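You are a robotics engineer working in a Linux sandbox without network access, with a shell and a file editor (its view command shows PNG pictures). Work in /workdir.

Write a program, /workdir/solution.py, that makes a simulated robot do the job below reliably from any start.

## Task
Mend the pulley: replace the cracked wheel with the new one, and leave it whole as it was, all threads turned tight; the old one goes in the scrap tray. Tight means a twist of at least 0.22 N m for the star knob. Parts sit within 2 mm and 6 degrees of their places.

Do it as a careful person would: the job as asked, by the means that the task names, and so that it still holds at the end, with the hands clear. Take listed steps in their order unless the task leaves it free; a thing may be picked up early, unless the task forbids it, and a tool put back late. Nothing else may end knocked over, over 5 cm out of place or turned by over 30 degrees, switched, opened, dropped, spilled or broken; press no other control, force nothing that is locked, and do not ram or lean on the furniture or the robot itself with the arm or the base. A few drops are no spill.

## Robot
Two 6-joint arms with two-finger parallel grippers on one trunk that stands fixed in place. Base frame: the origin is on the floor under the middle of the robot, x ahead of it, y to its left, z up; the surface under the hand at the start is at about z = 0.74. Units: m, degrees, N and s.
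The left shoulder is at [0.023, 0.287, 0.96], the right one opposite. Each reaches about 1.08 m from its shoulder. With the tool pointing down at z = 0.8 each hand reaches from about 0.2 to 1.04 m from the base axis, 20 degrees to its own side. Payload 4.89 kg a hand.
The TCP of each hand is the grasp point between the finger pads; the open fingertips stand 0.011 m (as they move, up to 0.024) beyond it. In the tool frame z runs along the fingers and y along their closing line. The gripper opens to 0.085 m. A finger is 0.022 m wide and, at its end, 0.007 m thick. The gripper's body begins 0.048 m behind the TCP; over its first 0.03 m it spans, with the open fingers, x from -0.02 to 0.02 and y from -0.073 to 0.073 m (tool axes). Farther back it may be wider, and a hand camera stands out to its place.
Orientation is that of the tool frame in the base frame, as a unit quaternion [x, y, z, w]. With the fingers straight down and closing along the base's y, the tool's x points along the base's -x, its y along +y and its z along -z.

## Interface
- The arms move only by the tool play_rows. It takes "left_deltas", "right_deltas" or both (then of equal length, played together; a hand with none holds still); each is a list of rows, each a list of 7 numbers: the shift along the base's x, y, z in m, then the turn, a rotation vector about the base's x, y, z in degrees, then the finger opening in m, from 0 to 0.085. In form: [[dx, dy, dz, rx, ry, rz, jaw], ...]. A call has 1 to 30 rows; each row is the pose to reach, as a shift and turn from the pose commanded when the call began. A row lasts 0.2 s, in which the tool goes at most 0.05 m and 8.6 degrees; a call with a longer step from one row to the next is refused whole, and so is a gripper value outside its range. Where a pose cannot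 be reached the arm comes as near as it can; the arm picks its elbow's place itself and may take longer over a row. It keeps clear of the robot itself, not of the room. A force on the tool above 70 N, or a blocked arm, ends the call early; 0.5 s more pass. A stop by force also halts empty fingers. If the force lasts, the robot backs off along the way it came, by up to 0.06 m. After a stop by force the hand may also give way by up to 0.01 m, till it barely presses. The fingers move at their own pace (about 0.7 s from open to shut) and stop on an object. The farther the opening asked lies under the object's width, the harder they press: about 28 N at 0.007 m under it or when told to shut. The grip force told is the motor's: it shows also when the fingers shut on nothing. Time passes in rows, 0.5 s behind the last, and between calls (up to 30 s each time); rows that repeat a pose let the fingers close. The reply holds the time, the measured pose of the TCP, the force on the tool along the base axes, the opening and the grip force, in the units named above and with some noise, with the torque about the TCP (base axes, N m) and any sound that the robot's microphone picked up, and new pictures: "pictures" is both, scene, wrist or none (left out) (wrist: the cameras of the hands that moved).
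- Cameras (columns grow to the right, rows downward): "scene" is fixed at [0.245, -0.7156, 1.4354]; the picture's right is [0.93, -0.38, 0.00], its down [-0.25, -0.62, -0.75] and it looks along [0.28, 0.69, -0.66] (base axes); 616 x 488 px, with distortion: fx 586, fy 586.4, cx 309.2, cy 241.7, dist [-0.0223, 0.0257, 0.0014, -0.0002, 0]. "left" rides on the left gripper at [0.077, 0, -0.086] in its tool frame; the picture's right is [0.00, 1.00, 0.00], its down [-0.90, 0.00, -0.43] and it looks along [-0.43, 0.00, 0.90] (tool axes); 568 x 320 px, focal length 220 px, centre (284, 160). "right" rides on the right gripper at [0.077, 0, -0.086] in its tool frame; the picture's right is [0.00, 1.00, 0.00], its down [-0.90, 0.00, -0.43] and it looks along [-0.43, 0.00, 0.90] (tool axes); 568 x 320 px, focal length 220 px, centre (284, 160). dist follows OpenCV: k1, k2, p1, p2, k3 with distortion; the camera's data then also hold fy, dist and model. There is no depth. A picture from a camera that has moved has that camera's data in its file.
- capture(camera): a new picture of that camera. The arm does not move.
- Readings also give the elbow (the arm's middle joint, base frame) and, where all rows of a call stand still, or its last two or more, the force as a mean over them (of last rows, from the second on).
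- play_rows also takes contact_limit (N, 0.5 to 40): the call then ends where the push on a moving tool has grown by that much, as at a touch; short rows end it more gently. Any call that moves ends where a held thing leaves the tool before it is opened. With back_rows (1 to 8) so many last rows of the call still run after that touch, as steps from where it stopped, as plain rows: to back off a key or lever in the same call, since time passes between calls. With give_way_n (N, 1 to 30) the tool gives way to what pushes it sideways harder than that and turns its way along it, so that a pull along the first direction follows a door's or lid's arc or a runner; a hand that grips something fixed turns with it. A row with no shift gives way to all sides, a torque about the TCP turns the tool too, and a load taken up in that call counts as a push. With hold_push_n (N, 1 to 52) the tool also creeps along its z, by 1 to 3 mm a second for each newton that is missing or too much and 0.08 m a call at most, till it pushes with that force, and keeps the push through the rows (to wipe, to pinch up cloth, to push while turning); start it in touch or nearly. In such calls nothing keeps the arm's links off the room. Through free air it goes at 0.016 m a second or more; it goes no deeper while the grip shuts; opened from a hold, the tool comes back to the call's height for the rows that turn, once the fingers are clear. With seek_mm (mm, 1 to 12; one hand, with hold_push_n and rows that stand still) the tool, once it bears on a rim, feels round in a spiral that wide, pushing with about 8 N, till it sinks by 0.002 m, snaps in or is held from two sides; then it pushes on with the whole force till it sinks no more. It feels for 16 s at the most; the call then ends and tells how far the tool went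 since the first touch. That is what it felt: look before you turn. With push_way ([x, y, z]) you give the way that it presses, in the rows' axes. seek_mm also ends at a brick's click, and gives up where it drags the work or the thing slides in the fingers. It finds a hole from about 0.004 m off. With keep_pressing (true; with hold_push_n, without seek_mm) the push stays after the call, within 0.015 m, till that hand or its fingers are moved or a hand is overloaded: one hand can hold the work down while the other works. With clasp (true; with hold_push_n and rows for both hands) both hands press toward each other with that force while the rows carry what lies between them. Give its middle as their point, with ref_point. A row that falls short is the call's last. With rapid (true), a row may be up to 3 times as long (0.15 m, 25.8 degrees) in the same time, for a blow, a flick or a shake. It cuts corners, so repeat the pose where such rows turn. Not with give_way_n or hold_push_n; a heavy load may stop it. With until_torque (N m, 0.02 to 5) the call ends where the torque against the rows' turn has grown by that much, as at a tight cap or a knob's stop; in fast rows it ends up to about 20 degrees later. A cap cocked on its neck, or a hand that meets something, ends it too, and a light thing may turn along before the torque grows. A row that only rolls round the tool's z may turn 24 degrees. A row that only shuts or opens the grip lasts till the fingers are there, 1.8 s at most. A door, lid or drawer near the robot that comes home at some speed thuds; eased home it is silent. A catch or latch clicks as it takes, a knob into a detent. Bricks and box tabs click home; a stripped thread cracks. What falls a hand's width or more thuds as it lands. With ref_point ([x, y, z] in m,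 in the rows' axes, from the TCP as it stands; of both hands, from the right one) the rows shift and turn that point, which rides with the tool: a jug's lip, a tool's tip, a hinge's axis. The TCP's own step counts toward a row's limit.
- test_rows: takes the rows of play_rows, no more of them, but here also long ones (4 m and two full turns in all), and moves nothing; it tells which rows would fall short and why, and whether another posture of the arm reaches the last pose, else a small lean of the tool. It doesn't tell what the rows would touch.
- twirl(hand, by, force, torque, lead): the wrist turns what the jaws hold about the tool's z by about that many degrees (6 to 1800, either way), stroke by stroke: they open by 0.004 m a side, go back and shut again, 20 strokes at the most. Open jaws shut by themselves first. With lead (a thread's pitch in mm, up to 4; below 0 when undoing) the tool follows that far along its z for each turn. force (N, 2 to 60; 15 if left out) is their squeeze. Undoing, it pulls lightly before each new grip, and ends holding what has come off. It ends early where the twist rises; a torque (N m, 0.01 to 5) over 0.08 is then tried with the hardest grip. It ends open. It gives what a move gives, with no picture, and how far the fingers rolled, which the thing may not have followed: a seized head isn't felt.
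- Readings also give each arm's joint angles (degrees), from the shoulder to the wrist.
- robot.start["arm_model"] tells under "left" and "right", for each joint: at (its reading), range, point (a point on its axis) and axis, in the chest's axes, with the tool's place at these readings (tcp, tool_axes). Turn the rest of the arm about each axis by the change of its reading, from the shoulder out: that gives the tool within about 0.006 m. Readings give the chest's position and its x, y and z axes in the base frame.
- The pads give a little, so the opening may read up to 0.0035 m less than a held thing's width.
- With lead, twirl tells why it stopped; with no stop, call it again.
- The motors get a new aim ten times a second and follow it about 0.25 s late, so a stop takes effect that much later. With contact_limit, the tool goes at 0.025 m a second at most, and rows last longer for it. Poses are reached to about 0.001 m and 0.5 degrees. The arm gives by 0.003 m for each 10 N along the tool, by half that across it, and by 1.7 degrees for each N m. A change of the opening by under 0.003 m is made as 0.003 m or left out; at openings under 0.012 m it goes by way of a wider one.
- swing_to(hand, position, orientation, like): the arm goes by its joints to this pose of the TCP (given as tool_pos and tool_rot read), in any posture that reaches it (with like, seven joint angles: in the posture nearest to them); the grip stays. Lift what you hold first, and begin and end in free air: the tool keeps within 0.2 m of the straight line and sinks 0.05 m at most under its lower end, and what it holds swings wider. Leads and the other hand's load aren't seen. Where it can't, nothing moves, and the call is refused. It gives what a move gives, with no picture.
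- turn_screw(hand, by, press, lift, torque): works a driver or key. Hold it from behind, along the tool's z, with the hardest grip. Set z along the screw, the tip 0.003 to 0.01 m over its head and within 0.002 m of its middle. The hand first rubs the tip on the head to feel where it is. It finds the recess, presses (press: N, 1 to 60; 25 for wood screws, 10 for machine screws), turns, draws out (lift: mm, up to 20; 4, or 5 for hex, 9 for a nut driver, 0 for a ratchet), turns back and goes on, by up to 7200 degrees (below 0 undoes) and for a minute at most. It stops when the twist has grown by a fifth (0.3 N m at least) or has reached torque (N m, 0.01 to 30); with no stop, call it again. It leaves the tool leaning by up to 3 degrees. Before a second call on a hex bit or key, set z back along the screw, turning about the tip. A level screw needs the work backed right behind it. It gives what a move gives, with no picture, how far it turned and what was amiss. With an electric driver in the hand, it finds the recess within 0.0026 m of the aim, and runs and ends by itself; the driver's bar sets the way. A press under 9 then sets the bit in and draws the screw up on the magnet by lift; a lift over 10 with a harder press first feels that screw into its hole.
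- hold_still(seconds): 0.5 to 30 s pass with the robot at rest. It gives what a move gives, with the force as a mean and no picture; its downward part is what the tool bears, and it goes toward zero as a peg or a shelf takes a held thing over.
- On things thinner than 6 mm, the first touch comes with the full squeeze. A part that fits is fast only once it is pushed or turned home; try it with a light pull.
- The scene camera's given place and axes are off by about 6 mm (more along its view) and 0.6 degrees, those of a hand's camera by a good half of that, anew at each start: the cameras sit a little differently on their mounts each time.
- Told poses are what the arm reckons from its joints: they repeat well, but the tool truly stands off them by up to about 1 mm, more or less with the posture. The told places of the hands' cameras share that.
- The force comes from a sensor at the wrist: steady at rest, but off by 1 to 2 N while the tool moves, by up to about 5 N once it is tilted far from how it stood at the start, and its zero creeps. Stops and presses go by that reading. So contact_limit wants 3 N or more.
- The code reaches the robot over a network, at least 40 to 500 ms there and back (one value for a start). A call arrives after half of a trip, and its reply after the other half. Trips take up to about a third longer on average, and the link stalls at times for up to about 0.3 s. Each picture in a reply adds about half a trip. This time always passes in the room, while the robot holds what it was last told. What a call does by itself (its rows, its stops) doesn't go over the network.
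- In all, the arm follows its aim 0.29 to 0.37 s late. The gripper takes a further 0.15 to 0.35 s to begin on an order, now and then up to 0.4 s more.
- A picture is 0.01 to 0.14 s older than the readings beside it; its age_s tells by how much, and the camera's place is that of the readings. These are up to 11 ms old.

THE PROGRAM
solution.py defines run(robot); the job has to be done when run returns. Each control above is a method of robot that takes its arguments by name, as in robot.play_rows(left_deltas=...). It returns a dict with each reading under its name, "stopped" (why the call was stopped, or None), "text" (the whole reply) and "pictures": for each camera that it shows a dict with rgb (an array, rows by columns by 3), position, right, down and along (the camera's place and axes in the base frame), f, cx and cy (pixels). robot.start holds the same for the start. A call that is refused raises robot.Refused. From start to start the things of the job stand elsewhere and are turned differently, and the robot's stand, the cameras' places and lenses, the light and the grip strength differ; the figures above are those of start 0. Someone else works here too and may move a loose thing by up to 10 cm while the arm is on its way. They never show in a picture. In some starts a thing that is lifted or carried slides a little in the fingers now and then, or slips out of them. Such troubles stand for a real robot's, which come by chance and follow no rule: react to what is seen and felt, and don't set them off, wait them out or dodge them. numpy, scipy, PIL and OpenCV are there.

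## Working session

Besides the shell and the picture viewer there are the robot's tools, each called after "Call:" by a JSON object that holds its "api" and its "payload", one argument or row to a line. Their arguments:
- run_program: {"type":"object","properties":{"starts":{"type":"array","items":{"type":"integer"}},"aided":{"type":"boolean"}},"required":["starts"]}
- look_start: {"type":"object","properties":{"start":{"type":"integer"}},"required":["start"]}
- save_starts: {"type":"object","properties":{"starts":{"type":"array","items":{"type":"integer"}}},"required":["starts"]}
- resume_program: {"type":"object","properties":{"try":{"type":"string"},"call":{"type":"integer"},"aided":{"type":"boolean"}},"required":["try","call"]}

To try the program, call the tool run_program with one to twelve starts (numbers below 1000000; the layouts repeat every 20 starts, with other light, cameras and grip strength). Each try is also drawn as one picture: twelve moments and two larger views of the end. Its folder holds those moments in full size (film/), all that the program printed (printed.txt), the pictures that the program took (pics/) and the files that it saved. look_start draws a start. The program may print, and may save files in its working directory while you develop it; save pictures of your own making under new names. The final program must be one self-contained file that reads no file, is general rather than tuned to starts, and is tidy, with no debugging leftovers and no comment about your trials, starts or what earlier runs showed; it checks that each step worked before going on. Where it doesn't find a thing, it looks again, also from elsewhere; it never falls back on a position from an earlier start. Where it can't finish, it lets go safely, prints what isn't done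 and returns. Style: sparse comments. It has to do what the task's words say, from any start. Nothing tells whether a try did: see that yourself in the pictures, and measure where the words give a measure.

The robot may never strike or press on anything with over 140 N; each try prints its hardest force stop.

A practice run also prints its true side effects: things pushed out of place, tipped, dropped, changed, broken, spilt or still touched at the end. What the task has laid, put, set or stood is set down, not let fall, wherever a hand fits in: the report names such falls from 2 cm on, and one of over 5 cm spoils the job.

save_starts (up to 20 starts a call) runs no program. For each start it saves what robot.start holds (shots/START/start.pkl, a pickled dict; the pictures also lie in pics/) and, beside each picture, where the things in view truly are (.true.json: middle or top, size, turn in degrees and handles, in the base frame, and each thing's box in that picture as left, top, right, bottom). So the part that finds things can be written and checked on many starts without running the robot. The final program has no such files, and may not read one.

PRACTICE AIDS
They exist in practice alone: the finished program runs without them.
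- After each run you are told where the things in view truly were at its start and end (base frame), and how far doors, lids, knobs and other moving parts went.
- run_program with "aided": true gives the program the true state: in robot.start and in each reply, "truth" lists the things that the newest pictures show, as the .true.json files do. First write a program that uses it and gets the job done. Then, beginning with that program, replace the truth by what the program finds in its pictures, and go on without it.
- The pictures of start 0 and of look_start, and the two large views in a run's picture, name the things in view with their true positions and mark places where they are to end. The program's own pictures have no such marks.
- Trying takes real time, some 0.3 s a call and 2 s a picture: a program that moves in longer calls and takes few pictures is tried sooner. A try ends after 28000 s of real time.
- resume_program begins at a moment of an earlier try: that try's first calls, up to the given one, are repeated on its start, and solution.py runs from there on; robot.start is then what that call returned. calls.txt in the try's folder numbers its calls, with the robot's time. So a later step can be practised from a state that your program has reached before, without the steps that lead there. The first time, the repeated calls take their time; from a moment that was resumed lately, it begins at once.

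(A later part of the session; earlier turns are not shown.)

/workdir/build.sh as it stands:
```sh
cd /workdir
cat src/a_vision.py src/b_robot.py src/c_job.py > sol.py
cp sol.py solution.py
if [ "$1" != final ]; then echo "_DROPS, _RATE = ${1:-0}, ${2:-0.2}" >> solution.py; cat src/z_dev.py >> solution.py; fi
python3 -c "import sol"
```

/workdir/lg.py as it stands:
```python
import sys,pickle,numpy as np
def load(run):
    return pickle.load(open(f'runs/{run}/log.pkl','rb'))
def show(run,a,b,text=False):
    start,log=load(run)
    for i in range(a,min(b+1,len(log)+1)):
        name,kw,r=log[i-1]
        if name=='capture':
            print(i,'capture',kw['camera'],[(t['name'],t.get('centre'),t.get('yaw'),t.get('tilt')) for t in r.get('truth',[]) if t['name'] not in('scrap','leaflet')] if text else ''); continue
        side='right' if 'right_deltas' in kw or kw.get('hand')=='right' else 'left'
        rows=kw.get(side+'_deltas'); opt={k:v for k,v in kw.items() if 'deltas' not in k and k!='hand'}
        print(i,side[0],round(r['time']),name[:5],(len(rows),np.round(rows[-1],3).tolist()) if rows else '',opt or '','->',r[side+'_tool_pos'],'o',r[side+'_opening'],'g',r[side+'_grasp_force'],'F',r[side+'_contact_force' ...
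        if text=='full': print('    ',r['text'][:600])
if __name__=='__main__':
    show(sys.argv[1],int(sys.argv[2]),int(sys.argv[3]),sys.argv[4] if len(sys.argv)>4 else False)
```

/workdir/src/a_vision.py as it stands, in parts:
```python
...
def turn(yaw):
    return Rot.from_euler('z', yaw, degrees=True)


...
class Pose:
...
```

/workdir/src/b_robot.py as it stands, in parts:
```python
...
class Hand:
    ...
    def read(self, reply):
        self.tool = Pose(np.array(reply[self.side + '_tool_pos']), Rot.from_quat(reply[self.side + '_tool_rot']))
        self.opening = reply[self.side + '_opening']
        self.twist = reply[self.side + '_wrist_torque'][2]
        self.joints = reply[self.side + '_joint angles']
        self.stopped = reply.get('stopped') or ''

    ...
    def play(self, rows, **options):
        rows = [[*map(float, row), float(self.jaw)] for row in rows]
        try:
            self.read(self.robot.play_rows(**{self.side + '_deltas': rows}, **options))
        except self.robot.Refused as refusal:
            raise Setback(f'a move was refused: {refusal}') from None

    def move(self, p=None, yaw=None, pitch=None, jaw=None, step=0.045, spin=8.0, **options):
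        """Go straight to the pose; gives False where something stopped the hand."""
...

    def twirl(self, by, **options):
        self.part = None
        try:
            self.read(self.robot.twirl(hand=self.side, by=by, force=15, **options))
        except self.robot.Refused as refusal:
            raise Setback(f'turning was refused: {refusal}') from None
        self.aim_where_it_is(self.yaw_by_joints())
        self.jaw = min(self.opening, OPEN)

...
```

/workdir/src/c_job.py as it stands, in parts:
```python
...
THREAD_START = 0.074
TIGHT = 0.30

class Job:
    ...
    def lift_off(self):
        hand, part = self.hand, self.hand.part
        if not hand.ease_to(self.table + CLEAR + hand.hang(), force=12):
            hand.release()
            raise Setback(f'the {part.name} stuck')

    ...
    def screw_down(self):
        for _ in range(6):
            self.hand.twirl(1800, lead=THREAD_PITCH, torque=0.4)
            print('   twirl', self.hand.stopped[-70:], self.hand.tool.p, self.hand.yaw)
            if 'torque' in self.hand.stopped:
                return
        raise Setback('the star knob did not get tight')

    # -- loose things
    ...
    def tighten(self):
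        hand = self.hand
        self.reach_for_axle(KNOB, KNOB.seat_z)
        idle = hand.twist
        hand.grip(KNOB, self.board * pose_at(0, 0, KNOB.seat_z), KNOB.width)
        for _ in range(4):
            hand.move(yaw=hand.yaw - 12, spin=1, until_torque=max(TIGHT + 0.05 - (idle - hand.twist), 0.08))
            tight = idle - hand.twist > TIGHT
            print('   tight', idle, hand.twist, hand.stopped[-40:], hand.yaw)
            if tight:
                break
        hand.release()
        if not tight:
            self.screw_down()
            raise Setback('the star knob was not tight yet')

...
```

```bash
cd /workdir; cat > t8.py <<'E'
from lg import *
import glob,sys
for d in sorted(glob.glob('runs/'+sys.argv[1])):
    st,log=load(d[5:])
    print(d)
    seen=False
    for i,(name,kw,r) in enumerate(log,1):
        if name=='twirl' and kw['by']>0: seen=True
        if not seen or name=='capture': continue
        if name=='twirl' or 'until_torque' in kw or (name=='play_rows' and 'left_deltas' in kw and kw['left_deltas'][-1][6]==0) or name=='hold_still':
            print(' ',i,name[:5],kw.get('until_torque',''),'T',r['left_wrist_torque'],'F',r['left_contact_force'],'j6',r['left_joint angles'][6],'o',r['left_opening'],r['left_grasp_force'],'z',r['left_tool_pos'][2],(r['stopped'] or '')[-100:])
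E
python3 t8.py '024_start10[0-3]'; python3 - <<'E'
import sys; sys.path.insert(0,'/workdir')
from lg import *
st,log=load('024_start100')
for x in log:
    if x[0]=='twirl' and x[1]['by']>0: print(x[1]); print(x[2]['text'][:900]); print([k for k in x[2]])
E
```

```text
runs/024_start100
  176 twirl  T [-0.04, -0.06, 0.01] F [-0.6, 0.3, -0.2] j6 -155.5 o 0.0536 0.0 z 0.8354 
  177 twirl  T [-0.07, 0.03, 0.02] F [0.1, 0.4, 0.0] j6 -155.3 o 0.0536 0.1 z 0.8339 
  178 twirl  T [-0.17, -0.07, 0.01] F [-0.6, 1.2, 0.3] j6 1.6 o 0.0528 0.0 z 0.8335 the twist at the wrist rose to the torque asked for
  185 play_  T [-0.35, 0.11, 0.36] F [-0.9, 2.3, 3.4] j6 24.9 o 0.0352 42.9 z 0.8316 
  186 play_ 0.69 T [0.43, -0.19, 0.31] F [0.1, -0.8, 0.7] j6 13.3 o 0.0352 43.7 z 0.8314 
  187 play_ 0.6399999999999999 T [-0.11, 0.0, 0.64] F [-0.3, 1.3, 1.0] j6 1.3 o 0.0355 43.4 z 0.8309 
  188 play_ 0.97 T [-0.07, -0.08, 0.33] F [-0.7, 1.5, 0.9] j6 -10.9 o 0.0355 43.7 z 0.8307 
  189 play_ 0.6599999999999999 T [0.21, -0.44, 0.43] F [-1.5, 2.0, 1.4] j6 -22.4 o 0.0348 42.5 z 0.8307 
  191 twirl  T [-0.07, -0.09, 0.01] F [-0.8, 0.6, 0.7] j6 -24.0 o 0.0517 0.1 z 0.8313 the twist at the wrist rose to the torque asked for
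  195 play_  T [-0.05, -0.18, -0.08] F [-0.5, -1.4, 1.0] j6 24.5 o 0.0355 43.2 z 0.8313 
  196 play_ 0.24 T [-0.11, 0.12, 0.05] F [-0.3, 1.8, 2.1] j6 24.0 o 0.0355 43.0 z 0.8312 n row 3 (left hand): the torque grew by the amount asked; the commanded pose is now the measured one
  197 play_ 0.37 T [-0.25, -0.12, -0.15] F [0.0, -0.5, 0.6] j6 23.9 o 0.0355 42.9 z 0.8311 n row 3 (left hand): the torque grew by the amount asked; the commanded pose is now the measured one
  198 play_ 0.16999999999999998 T [0.25, -0.1, -0.16] F [0.2, 0.0, 0.7] j6 23.4 o 0.0355 43.7 z 0.8309 n row 3 (left hand): the torque grew by the amount asked; the commanded pose is now the measured one
  199 play_ 0.15999999999999998 T [-0.2, 0.02, 0.11] F [-1.3, 3.0, 2.1] j6 23.5 o 0.0355 43.3 z 0.8308 n row 3 (left hand): the torque grew by the amount asked; the commanded pose is now the measured one
  201 twirl  T [0.02, -0.01, 0.03] F [-0.2, -0.2, 1.4] j6 22.3 o 0.0528 0.2 z 0.8306 the twist at the wrist rose to the torque asked for
  205 play_  T [-0.18, -0.14, -0.08] F [-0.3, -0.2, 0.8] j6 24.5 o 0.0355 44.2 z 0.831 
  206 play_ 0.24 T [-0.21, 0.13, 0.1] F [-0.6, 2.9, 1.5] j6 24.3 o 0.0355 44.2 z 0.8308 n row 3 (left hand): the torque grew by the amount asked; the commanded pose is now the measured one
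  207 play_ 0.42 T [0.07, -0.01, -0.27] F [1.3, -1.0, 0.9] j6 23.9 o 0.0355 44.1 z 0.8307 n row 4 (left hand): the torque grew by the amount asked; the commanded pose is now the measured one
runs/024_start101
  244 twirl  T [0.05, -0.1, -0.03] F [-0.9, -0.2, 0.0] j6 -155.1 o 0.0536 0.1 z 0.8362 
  245 twirl  T [0.0, -0.05, -0.01] F [-0.7, 0.1, 0.2] j6 -154.8 o 0.054 0.0 z 0.8347 
  246 twirl  T [0.05, 0.01, -0.04] F [-0.2, -0.2, -0.3] j6 -2.0 o 0.054 0.0 z 0.8342 the twist at the wrist rose to the torque asked for
  253 play_  T [-0.34, 0.14, 0.16] F [-1.5, 4.5, 2.2] j6 25.0 o 0.0351 27.6 z 0.8323 
  254 play_ 0.52 T [0.15, -0.13, 0.38] F [-0.9, -1.7, -0.1] j6 13.5 o 0.0351 27.7 z 0.8319 
  255 play_ 0.74 T [-0.09, -0.03, 0.32] F [-1.0, 0.3, 0.6] j6 1.3 o 0.0356 27.9 z 0.8317 
  256 play_ 0.6799999999999999 T [0.43, -0.23, 0.25] F [-1.0, -1.2, 0.0] j6 -10.7 o 0.0349 28.3 z 0.8315 
  257 play_ 0.61 T [-0.32, 0.45, 0.12] F [0.6, 1.5, -0.1] j6 -17.4 o 0.0349 27.8 z 0.8314 n row 8 (left hand): the torque grew by the amount asked; the commanded pose is now the measured one
  259 twirl  T [0.01, -0.03, -0.02] F [-0.5, -0.1, 0.2] j6 -19.7 o 0.0519 0.1 z 0.8314 the twist at the wrist rose to the torque asked for
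  263 play_  T [0.32, -0.07, -0.15] F [0.4, -1.1, 0.5] j6 24.4 o 0.036 27.9 z 0.8322 
  264 play_ 0.22999999999999998 T [-0.01, 0.01, -0.47] F [-0.1, 0.3, 0.3] j6 23.3 o 0.036 28.0 z 0.8321 n row 4 (left hand): the torque grew by the amount asked; the commanded pose is now the measured one
runs/024_start102
  225 twirl  T [-0.16, 0.09, 0.0] F [0.7, 1.0, 0.4] j6 -155.3 o 0.0536 0.2 z 0.8366 
  226 twirl  T [0.0, 0.09, -0.01] F [0.7, -0.1, 0.1] j6 -155.3 o 0.0536 0.0 z 0.8348 
  227 twirl  T [-0.06, 0.02, 0.0] F [0.2, 0.3, -0.2] j6 1.6 o 0.0541 0.1 z 0.8341 the twist at the wrist rose to the torque asked for
  234 play_  T [-0.14, 0.17, 0.06] F [1.1, 3.6, 0.9] j6 24.7 o 0.0352 34.0 z 0.8316 
  235 play_ 0.39999999999999997 T [0.29, -0.03, 0.05] F [0.4, -1.2, 0.3] j6 21.2 o 0.0352 33.7 z 0.8315 n row 5 (left hand): the torque grew by the amount asked; the commanded pose is now the measured one
  236 play_ 0.38999999999999996 T [-0.26, 0.2, -0.05] F [0.9, 1.6, 1.1] j6 20.8 o 0.0352 33.0 z 0.8314 n row 3 (left hand): the torque grew by the amount asked; the commanded pose is now the measured one
  237 play_ 0.29 T [0.13, 0.05, -0.04] F [0.4, -1.2, 0.4] j6 20.7 o 0.0352 33.3 z 0.8314 n row 3 (left hand): the torque grew by the amount asked; the commanded pose is now the measured one
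  238 play_ 0.3 T [-0.6, 0.12, 0.01] F [-0.2, 0.8, 0.8] j6 20.6 o 0.0352 33.3 z 0.8313 n row 3 (left hand): the torque grew by the amount asked; the commanded pose is now the measured one
  240 twirl  T [-0.04, 0.02, 0.0] F [0.3, 0.2, 0.0] j6 19.2 o 0.0517 0.0 z 0.8315 the twist at the wrist rose to the torque asked for
  244 play_  T [-0.15, -0.09, -0.12] F [0.9, -0.9, 0.2] j6 24.5 o 0.0352 33.3 z 0.8323 
  245 play_ 0.22999999999999998 T [-0.6, 0.03, -0.07] F [-0.2, 1.9, 0.2] j6 21.3 o 0.0352 34.1 z 0.8323 n row 5 (left hand): the torque grew by the amount asked; the commanded pose is now the measured one
  246 play_ 0.27999999999999997 T [0.12, 0.26, -0.06] F [0.1, 2.8, 1.3] j6 20.5 o 0.0348 33.9 z 0.8323 n row 3 (left hand): the torque grew by the amount asked; the commanded pose is now the measured one
  247 play_ 0.29 T [-0.12, -0.11, -0.37] F [1.7, -1.4, 0.5] j6 19.7 o 0.0348 33.5 z 0.8322 n row 4 (left hand): the torque grew by the amount asked; the commanded pose is now the measured one
runs/024_start103
  253 twirl  T [-0.04, 0.17, 0.03] F [1.1, 0.3, 0.4] j6 -146.6 o 0.0532 0.0 z 0.8366 
  254 twirl  T [-0.05, 0.12, 0.03] F [0.8, 0.3, -0.1] j6 -145.8 o 0.0532 0.0 z 0.8347 
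  255 twirl  T [-0.1, 0.08, 0.02] F [0.4, 0.7, -0.4] j6 -11.5 o 0.0528 0.0 z 0.8341 the twist at the wrist rose to the torque asked for
  262 play_  T [-0.1, 0.17, 0.14] F [0.6, 3.1, 0.5] j6 13.4 o 0.0352 35.4 z 0.8325 
  263 play_ 0.47 T [-0.06, 0.09, -0.07] F [0.6, 0.6, -0.3] j6 12.1 o 0.0352 35.5 z 0.8324 n row 3 (left hand): the torque grew by the amount asked; the commanded pose is now the measured one
  264 play_ 0.25999999999999995 T [0.08, 0.09, -0.05] F [0.7, -0.1, -0.5] j6 12.0 o 0.0352 36.0 z 0.8324 n row 3 (left hand): the torque grew by the amount asked; the commanded pose is now the measured one
  265 play_ 0.27999999999999997 T [-0.35, 0.16, 0.03] F [0.9, 1.5, -0.3] j6 12.1 o 0.0352 35.4 z 0.8323 n row 3 (left hand): the torque grew by the amount asked; the commanded pose is now the measured one
  266 play_ 0.36 T [0.35, 0.06, -0.05] F [0.9, 1.0, -0.2] j6 12.0 o 0.0352 35.4 z 0.8322 n row 3 (left hand): the torque grew by the amount asked; the commanded pose is now the measured one
  268 twirl  T [-0.08, 0.11, 0.02] F [0.7, 0.5, -0.3] j6 11.1 o 0.052 0.1 z 0.8322 the twist at the wrist rose to the torque asked for
  272 play_  T [0.07, 0.18, -0.01] F [0.1, 2.0, 1.1] j6 13.0 o 0.0352 35.6 z 0.8323 
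  273 play_ 0.31 T [-0.28, -0.03, -0.27] F [0.8, -0.7, 0.2] j6 11.1 o 0.0348 36.4 z 0.8323 n row 4 (left hand): the torque grew by the amount asked; the commanded pose is now the measured one
{'hand': 'left', 'by': 1800, 'force': 15, 'lead': 1.25, 'torque': 0.4}
time: 639.1
left_tool_pos: [0.6358, 0.0099, 0.8354]
left_tool_rot: [1.0, 0.0, -0.006, -0.002]
left_contact_force: [-0.6, 0.3, -0.2]
left_mean force: [-0.39, 0.37, -0.31]
left_wrist_torque: [-0.04, -0.06, 0.01]
left_opening: 0.0536
left_grasp_force: 0.0
left_joint angles: [24.5, 38.9, 0.0, 83.8, 122.0, 89.9, -155.5]
left_elbow: [0.3, 0.3029, 1.2909]
right_tool_pos: [0.55, -0.5598, 1.2397]
right_tool_rot: [0.0, 1.0, 0.0, 0.0]
right_contact_force: [0.1, -0.5, -0.6]
right_mean force: [0.08, -0.43, -0.68]
right_wrist_torque: [0.09, 0.02, 0.02]
right_opening: 0.0851
right_grasp_force: 0.1
right_joint angles: [-31.2, 1.6, 0.0, 74.1, 75.7, 90.0, -31.2]
right_elbow: [0.0739, -0.4199, 1.3851]
chest position: [-0.0, 0.0, 0.96]
chest axes: [[1.0, 0.0, 0.0], [0.0, 1.0, 0.0], [0.0, 0.0, 1.0]]
fingers rolled: 1080.0
strokes: 7
['stopped', 'text', 'time', 'left_tool_pos', 'left_tool_rot', 'left_contact_force', 'left_mean force', 'left_wrist_torque', 'left_opening', 'left_grasp_force', 'left_joint angles', 'left_elbow', 'right_tool_pos', 'right_tool_rot', 'right_contact_force', 'right_mean force', 'right_wrist_torque', 'right_opening', 'right_grasp_force', 'right_joint angles', 'right_elbow', 'chest position', 'chest axes', 'fingers rolled', 'strokes', 'pictures']
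{'hand': 'left', 'by': 1800, 'force': 15, 'lead': 1.25, 'torque': 0.4}
time: 705.4
left_tool_pos: [0.6362, 0.0101, 0.8339]
left_tool_rot: [1.0, 0.002, 0.0, 0.001]
left_contact_force: [0.1, 0.4, 0.0]
left_mean force: [0.03, 0.59, -0.05]
left_wrist_torque: [-0.07, 0.03, 0.02]
left_opening: 0.0536
left_grasp_force: 0.1
left_joint angles: [24.5, 38.9, 0.0, 84.5, 123.4, 89.9, -155.3]
left_elbow: [0.3, 0.3029, 1.2909]
right_tool_pos: [0.55, -0.5598, 1.2397]
right_tool_rot: [0.0, 1.0, 0.0, 0.0]
right_contact_force: [0.2, -0.2, -0.6]
right_mean force: [-0.02, -0.23, -0.6]
right_wrist_torque: [0.04, 0.02, 0.02]
right_opening: 0.0851
right_grasp_force: 0.2
right_joint angles: [-31.2, 1.6, 0.0, 74.1, 75.7, 90.0, -31.2]
right_elbow: [0.0739, -0.4199, 1.3851]
chest position: [-0.0, 0.0, 0.96]
chest axes: [[1.0, 0.0, 0.0], [0.0, 1.0, 0.0], [0.0, 0.0, 1.0]]
fingers rolled: 900.0
strokes: 6
['stopped', 'text', 'time', 'left_tool_pos', 'left_tool_rot', 'left_contact_force', 'left_mean force', 'left_wrist_torque', 'left_opening', 'left_grasp_force', 'left_joint angles', 'left_elbow', 'right_tool_pos', 'right_tool_rot', 'right_contact_force', 'right_mean force', 'right_wrist_torque', 'right_opening', 'right_grasp_force', 'right_joint angles', 'right_elbow', 'chest position', 'chest axes', 'fingers rolled', 'strokes', 'pictures']
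{'hand': 'left', 'by': 1800, 'force': 15, 'lead': 1.25, 'torque': 0.4}
time: 742.5
left_tool_pos: [0.6358, 0.0101, 0.8335]
left_tool_rot: [0.198, 0.98, 0.001, -0.004]
left_contact_force: [-0.6, 1.2, 0.3]
left_mean force: [-0.61, 0.98, 0.4]
left_wrist_torque: [-0.17, -0.07, 0.01]
left_opening: 0.0528
left_grasp_force: 0.0
left_joint angles: [24.5, 39.0, 0.0, 84.2, 122.8, 90.0, 1.6]
left_elbow: [0.3, 0.3031, 1.2901]
right_tool_pos: [0.55, -0.5598, 1.2397]
right_tool_rot: [0.0, 1.0, 0.0, 0.0]
right_contact_force: [-0.2, -0.2, -0.7]
right_mean force: [0.0, -0.25, -0.64]
right_wrist_torque: [0.04, -0.02, 0.01]
right_opening: 0.0851
right_grasp_force: 0.1
right_joint angles: [-31.2, 1.6, 0.0, 74.1, 75.7, 90.0, -31.2]
right_elbow: [0.0739, -0.4199, 1.3851]
chest position: [-0.0, 0.0, 0.96]
chest axes: [[1.0, 0.0, 0.0], [0.0, 1.0, 0.0], [0.0, 0.0, 1.0]]
fingers rolled: 186.0
strokes: 4
stopped: the twist at the wrist rose to the torque asked for
['stopped', 'text', 'time', 'left_tool_pos', 'left_tool_rot', 'left_contact_force', 'left_mean force', 'left_wrist_torque', 'left_opening', 'left_grasp_force', 'left_joint angles', 'left_elbow', 'right_tool_pos', 'right_tool_rot', 'right_contact_force', 'right_mean force', 'right_wrist_torque', 'right_opening', 'right_grasp_force', 'right_joint angles', 'right_elbow', 'chest position', 'chest axes', 'fingers rolled', 'strokes', 'pictures']
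{'hand': 'left', 'by': 1800, 'force': 15, 'lead': 1.25, 'torque': 0.4}
time: 793.4
left_tool_pos: [0.6353, 0.0106, 0.8313]
left_tool_rot: [0.41, 0.912, -0.002, 0.002]
left_contact_force: [-0.8, 0.6, 0.7]
left_mean force: [-0.57, 0.74, 0.79]
left_wrist_torque: [-0.07, -0.09, 0.01]
left_opening: 0.0517
left_grasp_force: 0.1
left_joint angles: [24.4, 38.8, 0.0, 85.0, 124.0, 89.8, -24.0]
left_elbow: [0.3001, 0.303, 1.2912]
right_tool_pos: [0.55, -0.5598, 1.2397]
right_tool_rot: [0.0, 1.0, 0.0, 0.0]
right_contact_force: [-0.3, 0.5, -0.4]
right_mean force: [-0.16, 0.23, -0.52]
right_wrist_torque: [-0.07, -0.03, 0.04]
right_opening: 0.0851
right_grasp_force: 0.1
right_joint angles: [-31.2, 1.6, 0.0, 74.1, 75.7, 90.0, -31.2]
right_elbow: [0.0739, -0.4199, 1.3851]
chest position: [-0.0, 0.0, 0.96]
chest axes: [[1.0, 0.0, 0.0], [0.0, 1.0, 0.0], [0.0, 0.0, 1.0]]
fingers rolled: 0.0
strokes: 2
stopped: the twist at the wrist rose to the torque asked for
['stopped', 'text', 'time', 'left_tool_pos', 'left_tool_rot', 'left_contact_force', 'left_mean force', 'left_wrist_torque', 'left_opening', 'left_grasp_force', 'left_joint angles', 'left_elbow', 'right_tool_pos', 'right_tool_rot', 'right_contact_force', 'right_mean force', 'right_wrist_torque', 'right_opening', 'right_grasp_force', 'right_joint angles', 'right_elbow', 'chest position', 'chest axes', 'fingers rolled', 'strokes', 'pictures']
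{'hand': 'left', 'by': 1800, 'force': 15, 'lead': 1.25, 'torque': 0.4}
time: 822.7
left_tool_pos: [0.635, 0.0102, 0.8306]
left_tool_rot: [0.02, 1.0, 0.0, -0.001]
left_contact_force: [-0.2, -0.2, 1.4]
left_mean force: [-0.28, 0.14, 1.37]
left_wrist_torque: [0.02, -0.01, 0.03]
left_opening: 0.0528
left_grasp_force: 0.2
left_joint angles: [24.5, 39.0, 0.0, 84.7, 123.6, 90.0, 22.3]
left_elbow: [0.3002, 0.3029, 1.2901]
right_tool_pos: [0.55, -0.5598, 1.2397]
right_tool_rot: [0.0, 1.0, 0.0, 0.0]
right_contact_force: [0.1, 0.1, -0.2]
right_mean force: [0.12, 0.13, -0.27]
right_wrist_torque: [-0.01, 0.01, 0.04]
right_opening: 0.0851
right_grasp_force: 0.1
right_joint angles: [-31.2, 1.6, 0.0, 74.1, 75.7, 90.0, -31.2]
right_elbow: [0.0739, -0.4199, 1.3851]
chest position: [-0.0, 0.0, 0.96]
chest axes: [[1.0, 0.0, 0.0], [0.0, 1.0, 0.0], [0.0, 0.0, 1.0]]
fingers rolled: 0.0
strokes: 2
stopped: the twist at the wrist rose to the torque asked for
['stopped', 'text', 'time', 'left_tool_pos', 'left_tool_rot', 'left_contact_force', 'left_mean force', 'left_wrist_torque', 'left_opening', 'left_grasp_force', 'left_joint angles', 'left_elbow', 'right_tool_pos', 'right_tool_rot', 'right_contact_force', 'right_mean force', 'right_wrist_torque', 'right_opening', 'right_grasp_force', 'right_joint angles', 'right_elbow', 'chest position', 'chest axes', 'fingers rolled', 'strokes', 'pictures']
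```

```bash
cd /workdir; ls runs/024_start100; cat runs/024_start100/printed.txt; for f in runs/024_start100/*.txt runs/024_start100/*.json; do echo == $f; tail -c 1200 $f; done; cat rep.py
```

```text
calls.txt
film
film.png
log.pkl
notes.txt
pics
printed.txt
solution.py
[191] Trying again: the star knob was not tight yet
[201] Trying again: the star knob was not tight yet
[211] The pulley is mended and the cracked wheel is in the scrap tray.
== runs/024_start100/calls.txt
1.8 s play_rows
157 535.3 s play_rows
158 538.0 s play_rows
159 539.4 s play_rows
160 543.0 s play_rows
161 543.3 s capture
162 545.2 s play_rows
163 546.8 s play_rows
164 547.0 s capture
165 549.4 s play_rows
166 553.1 s play_rows
167 553.5 s capture
168 555.0 s play_rows
169 557.5 s play_rows
170 559.5 s play_rows
171 561.6 s play_rows
172 563.8 s play_rows
173 566.1 s play_rows
174 567.5 s play_rows
175 569.9 s play_rows
176 639.1 s twirl
177 705.4 s twirl
178 742.5 s twirl
179 743.8 s play_rows
180 748.0 s play_rows
181 749.8 s play_rows
182 751.2 s play_rows
183 754.8 s play_rows
184 757.3 s play_rows
185 760.0 s play_rows
186 763.8 s play_rows
187 769.9 s play_rows
188 773.5 s play_rows
189 778.6 s play_rows
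190 780.6 s play_rows
191 793.4 s twirl
192 794.7 s play_rows
193 797.3 s play_rows
194 799.8 s play_rows
195 802.5 s play_rows
196 803.9 s play_rows
197 805.2 s play_rows
198 806.5 s play_rows
199 807.8 s play_rows
200 809.5 s play_rows
201 822.7 s twirl
202 824.0 s play_rows
203 825.4 s play_rows
204 827.9 s play_rows
205 829.9 s play_rows
206 831.2 s play_rows
207 832.6 s play_rows
208 834.6 s play_rows
209 836.1 s play_rows
210 837.8 s play_rows
211 842.0 s play_rows
== runs/024_start100/notes.txt
 twist at the wrist rose to the torque asked for [0.6358 0.0101 0.8335] -22.844553352445352
[181] stack 87.3
[186]    tight 0.02 0.31  -12.07778482052837
[187]    tight 0.02 0.64  -24.07778482052837
[188]    tight 0.02 0.33  -36.07778482052837
[189]    tight 0.02 0.43  -48.07778482052837
[191]    twirl the twist at the wrist rose to the torque asked for [0.6353 0.0106 0.8313] -48.41338368269768
[191] Trying again: the star knob was not tight yet
[196]    tight 0.03 0.05 e commanded pose is now the measured one -0.5729530205541433
[197]    tight 0.03 -0.15 e commanded pose is now the measured one -0.6875411037429497
[198]    tight 0.03 -0.16 e commanded pose is now the measured one -1.1458773953669716
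[199]    tight 0.03 0.11 e commanded pose is now the measured one -1.1458785410545484
[201]    twirl the twist at the wrist rose to the torque asked for [0.635  0.0102 0.8306] -2.291527966351321
[201] Trying again: the star knob was not tight yet
[206]    tight 0.03 0.1 e commanded pose is now the measured one -0.2290682222907261
[207]    tight 0.03 -0.27 e commanded pose is now the measured one -0.5728384375868298
[211] The pulley is mended and the cracked wheel is in the scrap tray.
== runs/024_start100/printed.txt
[191] Trying again: the star knob was not tight yet
[201] Trying again: the star knob was not tight yet
[211] The pulley is mended and the cracked wheel is in the scrap tray.
== runs/024_start100/*.json
import sys,glob,re
from lg import load
import numpy as np
for pat in sys.argv[1:]:
  for d in sorted(glob.glob('runs/'+pat)):
    st,log=load(d[5:]); print('==',d[5:],len(log))
    for l in open(d+'/notes.txt'):
        m=re.match(r'\[(\d+)\]\s+(.*)',l)
        if not m: print(l.rstrip()[:150]); continue
        i,t=int(m[1]),m[2]
        if t.startswith('fallen'):
            name={'spacer':'brass spacer','cover':'pulley cover'}.get(n:=t[7:t.index('[')].strip(),n)
            T=[x for x in log[i-1][2].get('truth',[]) if x['name']==name]
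            print(i,re.sub(r'\s+',' ',t[7:t.index('[')]+t[t.index(']')+1:]),'| true',*( (T[0]['centre'],T[0]['tilt']) if T else '?'))
        elif t.startswith(('Trying','Not','put right')) and 'slipped' not in t: print(i,t[:110])tail: cannot open 'runs/024_start100/*.json' for reading: No such file or directory
```

```bash
cd /workdir; cat > solution.py <<'E'
import numpy as np
def run(robot):
    def truth(tag, r=None):
        t=robot.capture(camera='left').get('truth',[])
        k=[{a:b for a,b in x.items() if a in('centre','yaw','tilt','top')} for x in t if 'knob' in x['name']]
        print(tag, k, *( (r.get('fingers rolled'), r.get('strokes'), r['left_joint angles'][6], r['left_wrist_torque'], (r['stopped'] or '')[-50:]) if r else ()))
    truth('start')
    for i in range(3):
        r=robot.twirl(hand='left',by=360,force=15,lead=1.25,torque=0.4); truth('twirl',r)
    r=robot.play_rows(left_deltas=[[0,0,0,0,0,0,0.0]]*2); print('grip',r['left_opening'],r['left_wrist_torque'])
    for i in range(4):
        r=robot.hold_still(seconds=1); print(' still',r['left_wrist_torque'],[k for k in r if 'mean' in k])
    for i in range(6):
        r=robot.play_rows(left_deltas=[[0,0,0,0,0,-1.0*k,0.0] for k in (1,2,3,4,4,4)]); print(' turn',r['left_joint angles'][6],r['left_opening'],r['left_wrist_torque'], r['stopped'])
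        print('    ',[robot.hold_still(seconds=0.5)['left_wrist_torque'][2] for _ in range(5)])
    r=robot.play_rows(left_deltas=[[0,0,0,0,0,0,0.052]]*2); truth('open',r)
    for i in range(2):
        r=robot.twirl(hand='left',by=360,force=15,lead=1.25,torque=0.4); truth('twirl',r)
E
```

```text
(no output)
```

Call:
{"api": "resume_program", "payload": {
  "try": "024_start100",
  "call": 178,
  "aided": true
}}

```text
start 100: the program ran to its end; ended at 876 s after 54 calls; force stops 0; side effects: none; picture: runs/025_start100/film.png
truly, at the start (base frame, m): new wheel middle [0.515, 0.157, 0.748], turned 61.0 degrees; pulley cover middle [0.636, -0.011, 0.798], turned -90.0 degrees; star knob middle [0.636, 0.01, 0.817], turned -90.0 degrees; cracked wheel middle [0.636, 0.01, 0.774], turned -90.0 degrees; scrap top [0.556, -0.292, 0.744], turned -69.0 degrees; scrap tray middle [0.556, -0.292, 0.755], turned -69.0 degrees
truly, at the end (base frame, m): new wheel middle [0.636, 0.01, 0.774], turned 151.0 degrees; pulley cover middle [0.636, -0.011, 0.798], turned -90.0 degrees; star knob middle [0.636, 0.01, 0.817], turned -126.0 degrees; cracked wheel middle [0.556, -0.292, 0.752], turned -159.0 degrees; scrap top [0.556, -0.292, 0.744], turned -69.0 degrees; leaflet middle [0.837, 0.041, 0.873], turned -92.0 degrees; scrap tray middle [0.556, -0.292, 0.755], turned -69.0 degrees
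start [{'centre': [0.636, 0.01, 0.817], 'yaw': -101.0, 'tilt': 0}]
twirl [{'centre': [0.636, 0.01, 0.817], 'yaw': -105.0, 'tilt': 0}] 0.0 2 -4.1 [-0.01, -0.05, 0.01] he twist at the wrist rose to the torque asked for
twirl [{'centre': [0.636, 0.01, 0.817], 'yaw': -108.0, 'tilt': 0}] 0.0 2 -7.3 [-0.06, -0.1, 0.01] he twist at the wrist rose to the torque asked for
twirl [{'centre': [0.636, 0.01, 0.817], 'yaw': -110.0, 'tilt': 0}] 0.0 2 -9.3 [-0.01, 0.0, 0.01] he twist at the wrist rose to the torque asked for
grip 0.0348 [-0.54, 0.26, 0.14]
 still [-0.44, 0.19, 0.07] ['left_mean force', 'right_mean force']
 still [-0.14, -0.26, -0.12] ['left_mean force', 'right_mean force']
 still [0.41, -0.36, -0.23] ['left_mean force', 'right_mean force']
 still [0.11, 0.25, 0.01] ['left_mean force', 'right_mean force']
 turn -12.9 0.0348 [-0.06, -0.29, 0.3] None
     [0.04, 0.07, 0.14, -0.06, 0.19]
 turn -16.8 0.0348 [0.29, -0.55, 0.28] None
     [0.08, 0.03, 0.05, 0.18, 0.32]
 turn -20.7 0.0348 [0.19, -0.21, 0.53] None
     [0.16, 0.39, 0.12, 0.23, 0.39]
 turn -24.5 0.0352 [0.16, -0.39, 0.61] None
     [0.53, 0.17, 0.22, 0.41, 0.13]
 turn -28.3 0.0352 [-0.13, -0.1, 0.87] None
     [0.52, 0.27, 0.41, 0.47, 0.13]
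 turn -32.5 0.0355 [0.24, -0.23, 0.48] None
     [0.27, 0.27, 0.2, 0.31, 0.38]
open [{'centre': [0.636, 0.01, 0.817], 'yaw': -126.0, 'tilt': 0}] None None -33.6 [0.03, -0.02, 0.01] 
twirl [{'centre': [0.636, 0.01, 0.817], 'yaw': -126.0, 'tilt': 0}] 0.0 2 -33.3 [0.02, -0.09, 0.01] he twist at the wrist rose to the torque asked for
twirl [{'centre': [0.636, 0.01, 0.817], 'yaw': -126.0, 'tilt': 0}] 0.0 2 -33.4 [0.01, -0.1, 0.0] he twist at the wrist rose to the torque asked for
```

```bash
cd /workdir; cat > solution.py <<'E'
import numpy as np
def run(robot):
    def truth():
        t=robot.capture(camera='left').get('truth',[])
        return [x['yaw'] for x in t if 'knob' in x['name']]
    def mean(n=12):
        a=np.array([robot.hold_still(seconds=0.5)['left_wrist_torque'][2] for _ in range(n)])
        return f'mean {a.mean():.2f} sd {a.std():.2f} first {a[:4].mean():.2f} last {a[-4:].mean():.2f}'
    print('start',truth())
    r=robot.play_rows(left_deltas=[[0,0,0,0,0,0,0.0]]*2); print('grip',r['left_opening'],r['left_joint angles'][6],mean(),truth())
    for i in range(14):
        r=robot.play_rows(left_deltas=[[0,0,0,0,0,-1.0*k,0.0] for k in (1,2,3,4,5,6,6,6)])
        print(' turn',r['left_joint angles'][6],r['left_opening'],r['left_wrist_torque'][2], mean(), truth(), r['stopped'], r.get('sound',''))
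    r=robot.play_rows(left_deltas=[[0,0,0,0,0,0,0.052]]*2); print('open',truth())
    r=robot.play_rows(left_deltas=[[0,0,0,0,0,0,0.0]]*2); print('grip',r['left_opening'],r['left_joint angles'][6],mean(),truth())
    for i in range(14):
        r=robot.play_rows(left_deltas=[[0,0,0,0,0,1.0*k,0.0] for k in (1,2,3,4,5,6,6,6)])
        print(' back',r['left_joint angles'][6],r['left_opening'],r['left_wrist_torque'][2], mean(), truth(), r['stopped'], r.get('sound',''))
E
```

```text
(no output)
```

Call:
{"api": "resume_program", "payload": {
  "try": "024_start100",
  "call": 178,
  "aided": true
}}

```text
start 100: the program ran to its end; ended at 1307 s after 423 calls; force stops 0; side effects: pl knob is still touched; picture: runs/026_start100/film.png
truly, at the start (base frame, m): new wheel middle [0.515, 0.157, 0.748], turned 61.0 degrees; pulley cover middle [0.636, -0.011, 0.798], turned -90.0 degrees; star knob middle [0.636, 0.01, 0.817], turned -90.0 degrees; cracked wheel middle [0.636, 0.01, 0.774], turned -90.0 degrees; scrap top [0.556, -0.292, 0.744], turned -69.0 degrees; scrap tray middle [0.556, -0.292, 0.755], turned -69.0 degrees
truly, at the end (base frame, m): new wheel middle [0.636, 0.01, 0.774], turned 151.0 degrees; pulley cover middle [0.636, -0.011, 0.799], turned -90.0 degrees; star knob middle [0.636, 0.01, 0.817], turned -68.0 degrees; cracked wheel middle [0.556, -0.292, 0.752], turned -159.0 degrees; scrap top [0.556, -0.292, 0.744], turned -69.0 degrees; leaflet middle [0.837, 0.041, 0.873], turned -92.0 degrees; scrap tray middle [0.556, -0.292, 0.755], turned -69.0 degrees
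start [-101.0]
grip 0.0352 1.6 mean -0.07 sd 0.11 first -0.13 last -0.05 [-99.0]
 turn -3.8 0.0348 0.26 mean -0.00 sd 0.13 first 0.17 last -0.10 [-104.0] None 
 turn -9.9 0.0348 0.14 mean 0.12 sd 0.11 first 0.15 last 0.15 [-109.0] None 
 turn -15.7 0.0348 0.44 mean 0.21 sd 0.09 first 0.28 last 0.15 [-114.0] None 
 turn -21.4 0.0348 0.6 mean 0.32 sd 0.11 first 0.30 last 0.39 [-119.0] None 
 turn -27.2 0.0352 0.9 mean 0.30 sd 0.10 first 0.33 last 0.33 [-125.0] None 
 turn -33.2 0.0352 0.71 mean 0.27 sd 0.09 first 0.29 last 0.27 [-128.0] None 
 turn -39.3 0.0355 0.65 mean 0.10 sd 0.11 first 0.13 last 0.13 [-129.0] None 
 turn -45.9 0.0359 0.21 mean 0.01 sd 0.10 first 0.07 last 0.04 [-129.0] None 
 turn -51.8 0.0355 0.31 mean -0.16 sd 0.11 first -0.10 last -0.12 [-128.0] None 
 turn -57.7 0.0348 0.34 mean 0.05 sd 0.10 first 0.10 last 0.02 [-128.0] None 
 turn -62.8 0.0352 0.94 mean 0.33 sd 0.09 first 0.42 last 0.29 [-130.0] None 
 turn -69.3 0.0355 0.62 mean 0.20 sd 0.06 first 0.27 last 0.15 [-131.0] None 
 turn -75.6 0.0359 0.43 mean 0.09 sd 0.11 first 0.20 last 0.03 [-131.0] None 
 turn -81.8 0.0355 0.29 mean -0.05 sd 0.08 first 0.05 last -0.09 [-131.0] None 
open [-131.0]
grip 0.0355 -82.3 mean -0.09 sd 0.05 first -0.05 last -0.14 [-130.0]
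 back -77.1 0.0359 -0.5 mean -0.07 sd 0.08 first -0.14 last -0.04 [-129.0] None 
 back -70.8 0.0355 -0.32 mean 0.03 sd 0.08 first -0.05 last 0.10 [-129.0] None 
 back -64.6 0.0355 -0.17 mean 0.22 sd 0.07 first 0.15 last 0.23 [-128.0] None 
 back -59.0 0.0348 -0.37 mean -0.03 sd 0.11 first -0.09 last 0.06 [-128.0] None 
 back -53.1 0.0348 -0.47 mean -0.13 sd 0.09 first -0.14 last -0.12 [-124.0] None 
 back -47.0 0.0348 -0.47 mean -0.16 sd 0.12 first -0.26 last -0.10 [-117.0] None 
 back -40.7 0.0348 -0.4 mean -0.14 sd 0.09 first -0.11 last -0.15 [-111.0] None 
 back -34.7 0.0348 -0.29 mean -0.06 sd 0.06 first -0.05 last -0.03 [-105.0] None 
 back -28.6 0.0348 -0.26 mean -0.02 sd 0.07 first -0.05 last 0.03 [-99.0] None 
 back -22.2 0.0348 0.08 mean -0.00 sd 0.09 first 0.02 last 0.03 [-92.0] None 
 back -16.4 0.0348 -0.08 mean -0.01 sd 0.04 first 0.00 last -0.04 [-86.0] None 
 back -10.3 0.0348 -0.04 mean -0.01 sd 0.01 first -0.01 last -0.01 [-80.0] None 
 back -4.5 0.0348 -0.02 mean -0.02 sd 0.01 first -0.02 last -0.01 [-74.0] None 
 back 1.8 0.0348 -0.02 mean -0.02 sd 0.01 first -0.02 last -0.01 [-68.0] None
```

```bash
cd /workdir; cat > solution.py <<'E'
import numpy as np
def run(robot):
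    def truth():
        t=robot.capture(camera='left').get('truth',[])
        return [x['yaw'] for x in t if 'knob' in x['name']]
    def steps(way,n,size):
        a=[]
        for i in range(n):
            r=robot.play_rows(left_deltas=[[0,0,0,0,0,way*size,0.0]]); a.append(r['left_wrist_torque'][2])
        print('  steps',way*size,r['left_joint angles'][6],r['left_opening'],a,'mean %.2f'%np.mean(a),truth())
    def grip():
        r=robot.play_rows(left_deltas=[[0,0,0,0,0,0,0.0]]*2); print('grip',r['left_opening'],r['left_grasp_force'],r['left_joint angles'][6],truth())
    def release():
        robot.play_rows(left_deltas=[[0,0,0,0,0,0,0.052]]*2); print('open',truth())
    print('start',truth())
    grip()
    for i in range(4): steps(-1,3,3)
    release()
    robot.play_rows(left_deltas=[[0,0,0,0,0,12,0.052],[0,0,0,0,0,24,0.052],[0,0,0,0,0,24,0.052]])
    grip()
    for i in range(3): steps(-1,3,3)
    release()
    robot.play_rows(left_deltas=[[0,0,0,0,0,12,0.052],[0,0,0,0,0,24,0.052],[0,0,0,0,0,24,0.052]])
    grip()
    for i in range(8): steps(1,3,3)
    release()
    for tq in (0.6,0.6,0.6):
        r=robot.twirl(hand='left',by=360,force=15,lead=1.25,torque=tq); print('twirl',tq,truth(),r.get('fingers rolled'),r.get('strokes'),r['stopped'])
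E
```

```text
(no output)
```

Call:
{"api": "resume_program", "payload": {
  "try": "024_start101",
  "call": 246,
  "aided": true
}}

```text
start 101: the program ran to its end; ended at 1074 s after 81 calls; force stops 0; side effects: none; picture: runs/027_start101/film.png
truly, at the start (base frame, m): new wheel middle [0.743, 0.231, 0.748], turned -33.0 degrees; pulley cover middle [0.636, -0.01, 0.798], turned -90.0 degrees; star knob middle [0.636, 0.01, 0.817], turned -90.0 degrees; cracked wheel middle [0.636, 0.01, 0.774], turned -90.0 degrees; scrap top [0.605, -0.282, 0.744], turned -104.0 degrees; scrap tray middle [0.605, -0.282, 0.755], turned -104.0 degrees
truly, at the end (base frame, m): new wheel middle [0.636, 0.01, 0.774], turned 57.0 degrees; pulley cover middle [0.636, -0.011, 0.798], turned -90.0 degrees; star knob middle [0.636, 0.01, 0.817], turned -122.0 degrees; cracked wheel middle [0.606, -0.283, 0.752], turned 156.0 degrees; scrap top [0.605, -0.282, 0.744], turned -104.0 degrees; leaflet middle [0.88, -0.121, 0.873], turned -97.0 degrees; scrap tray middle [0.605, -0.282, 0.755], turned -104.0 degrees
start [-102.0]
grip 0.0349 27.8 -2.0 [-102.0]
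  steps -3 -10.1 0.0349 [0.47, 0.48, 0.37] mean 0.44 [-109.0]
  steps -3 -18.9 0.0351 [0.56, 0.68, 0.54] mean 0.59 [-115.0]
  steps -3 -28.4 0.036 [0.36, 0.47, 0.45] mean 0.43 [-116.0]
  steps -3 -37.4 0.0356 [0.4, 0.35, 0.28] mean 0.34 [-117.0]
open [-117.0]
grip 0.0351 28.2 -14.1 [-117.0]
  steps -3 -21.4 0.0351 [0.55, 0.69, 0.77] mean 0.67 [-119.0]
  steps -3 -31.5 0.036 [0.56, 0.48, 0.24] mean 0.43 [-120.0]
  steps -3 -40.4 0.0356 [0.41, 0.35, 0.27] mean 0.34 [-120.0]
open [-120.0]
grip 0.0351 27.5 -17.4 [-120.0]
  steps 3 -9.1 0.0356 [-0.64, -0.54, -0.55] mean -0.58 [-117.0]
  steps 3 0.1 0.036 [-0.26, -0.43, -0.41] mean -0.37 [-116.0]
  steps 3 9.4 0.0351 [-0.37, -0.3, -0.18] mean -0.28 [-116.0]
  steps 3 17.7 0.0349 [-0.48, -0.48, -0.57] mean -0.51 [-113.0]
  steps 3 26.8 0.0349 [-0.53, -0.41, -0.39] mean -0.44 [-105.0]
  steps 3 36.2 0.0349 [-0.39, -0.25, -0.23] mean -0.29 [-95.0]
  steps 3 45.4 0.0349 [-0.15, -0.17, -0.09] mean -0.14 [-86.0]
  steps 3 54.4 0.0349 [-0.1, -0.1, -0.09] mean -0.10 [-77.0]
open [-77.0]
twirl 0.6 [-117.0] 21.0 2 the twist at the wrist rose to the torque asked for
twirl 0.6 [-118.0] 0.0 2 the twist at the wrist rose to the torque asked for
twirl 0.6 [-122.0] 360.0 6 None
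```

```bash
cd /workdir; python3 - <<'E'
p='src/c_job.py'; s=open(p).read()
a=s.index("        for _ in range(4):\n            hand.move(yaw=hand.yaw - 12"); b=s.index("        hand.release()\n        if not tight:")
s=s[:a]+"""        for _ in range(6):
            twists = [hand.twist_at_turn(-3) - idle for _ in range(3)]
            tight = np.mean(twists) > TIGHT
            print('   tight', np.round(twists, 2), hand.yaw)
            if tight:
                break
"""+s[b:]
s=s.replace("TIGHT = 0.30","TIGHT = 0.38")
open(p,'w').write(s)
p='src/b_robot.py'; s=open(p).read()
s=s.replace("""    def twirl(self, by, **options):""",'''    def twist_at_turn(self, by):
        """Turn a little and read the twist at once, before the pads relax."""
        self.play([[0, 0, 0, 0, 0, by]])
        self.yaw += by
        self.aim = Pose(self.aim.p, turn(by) * self.aim.R)
        return self.twist

    def twirl(self, by, **options):''')
open(p,'w').write(s)
E
sh build.sh 3 0.15
```

```text
(no output)
```

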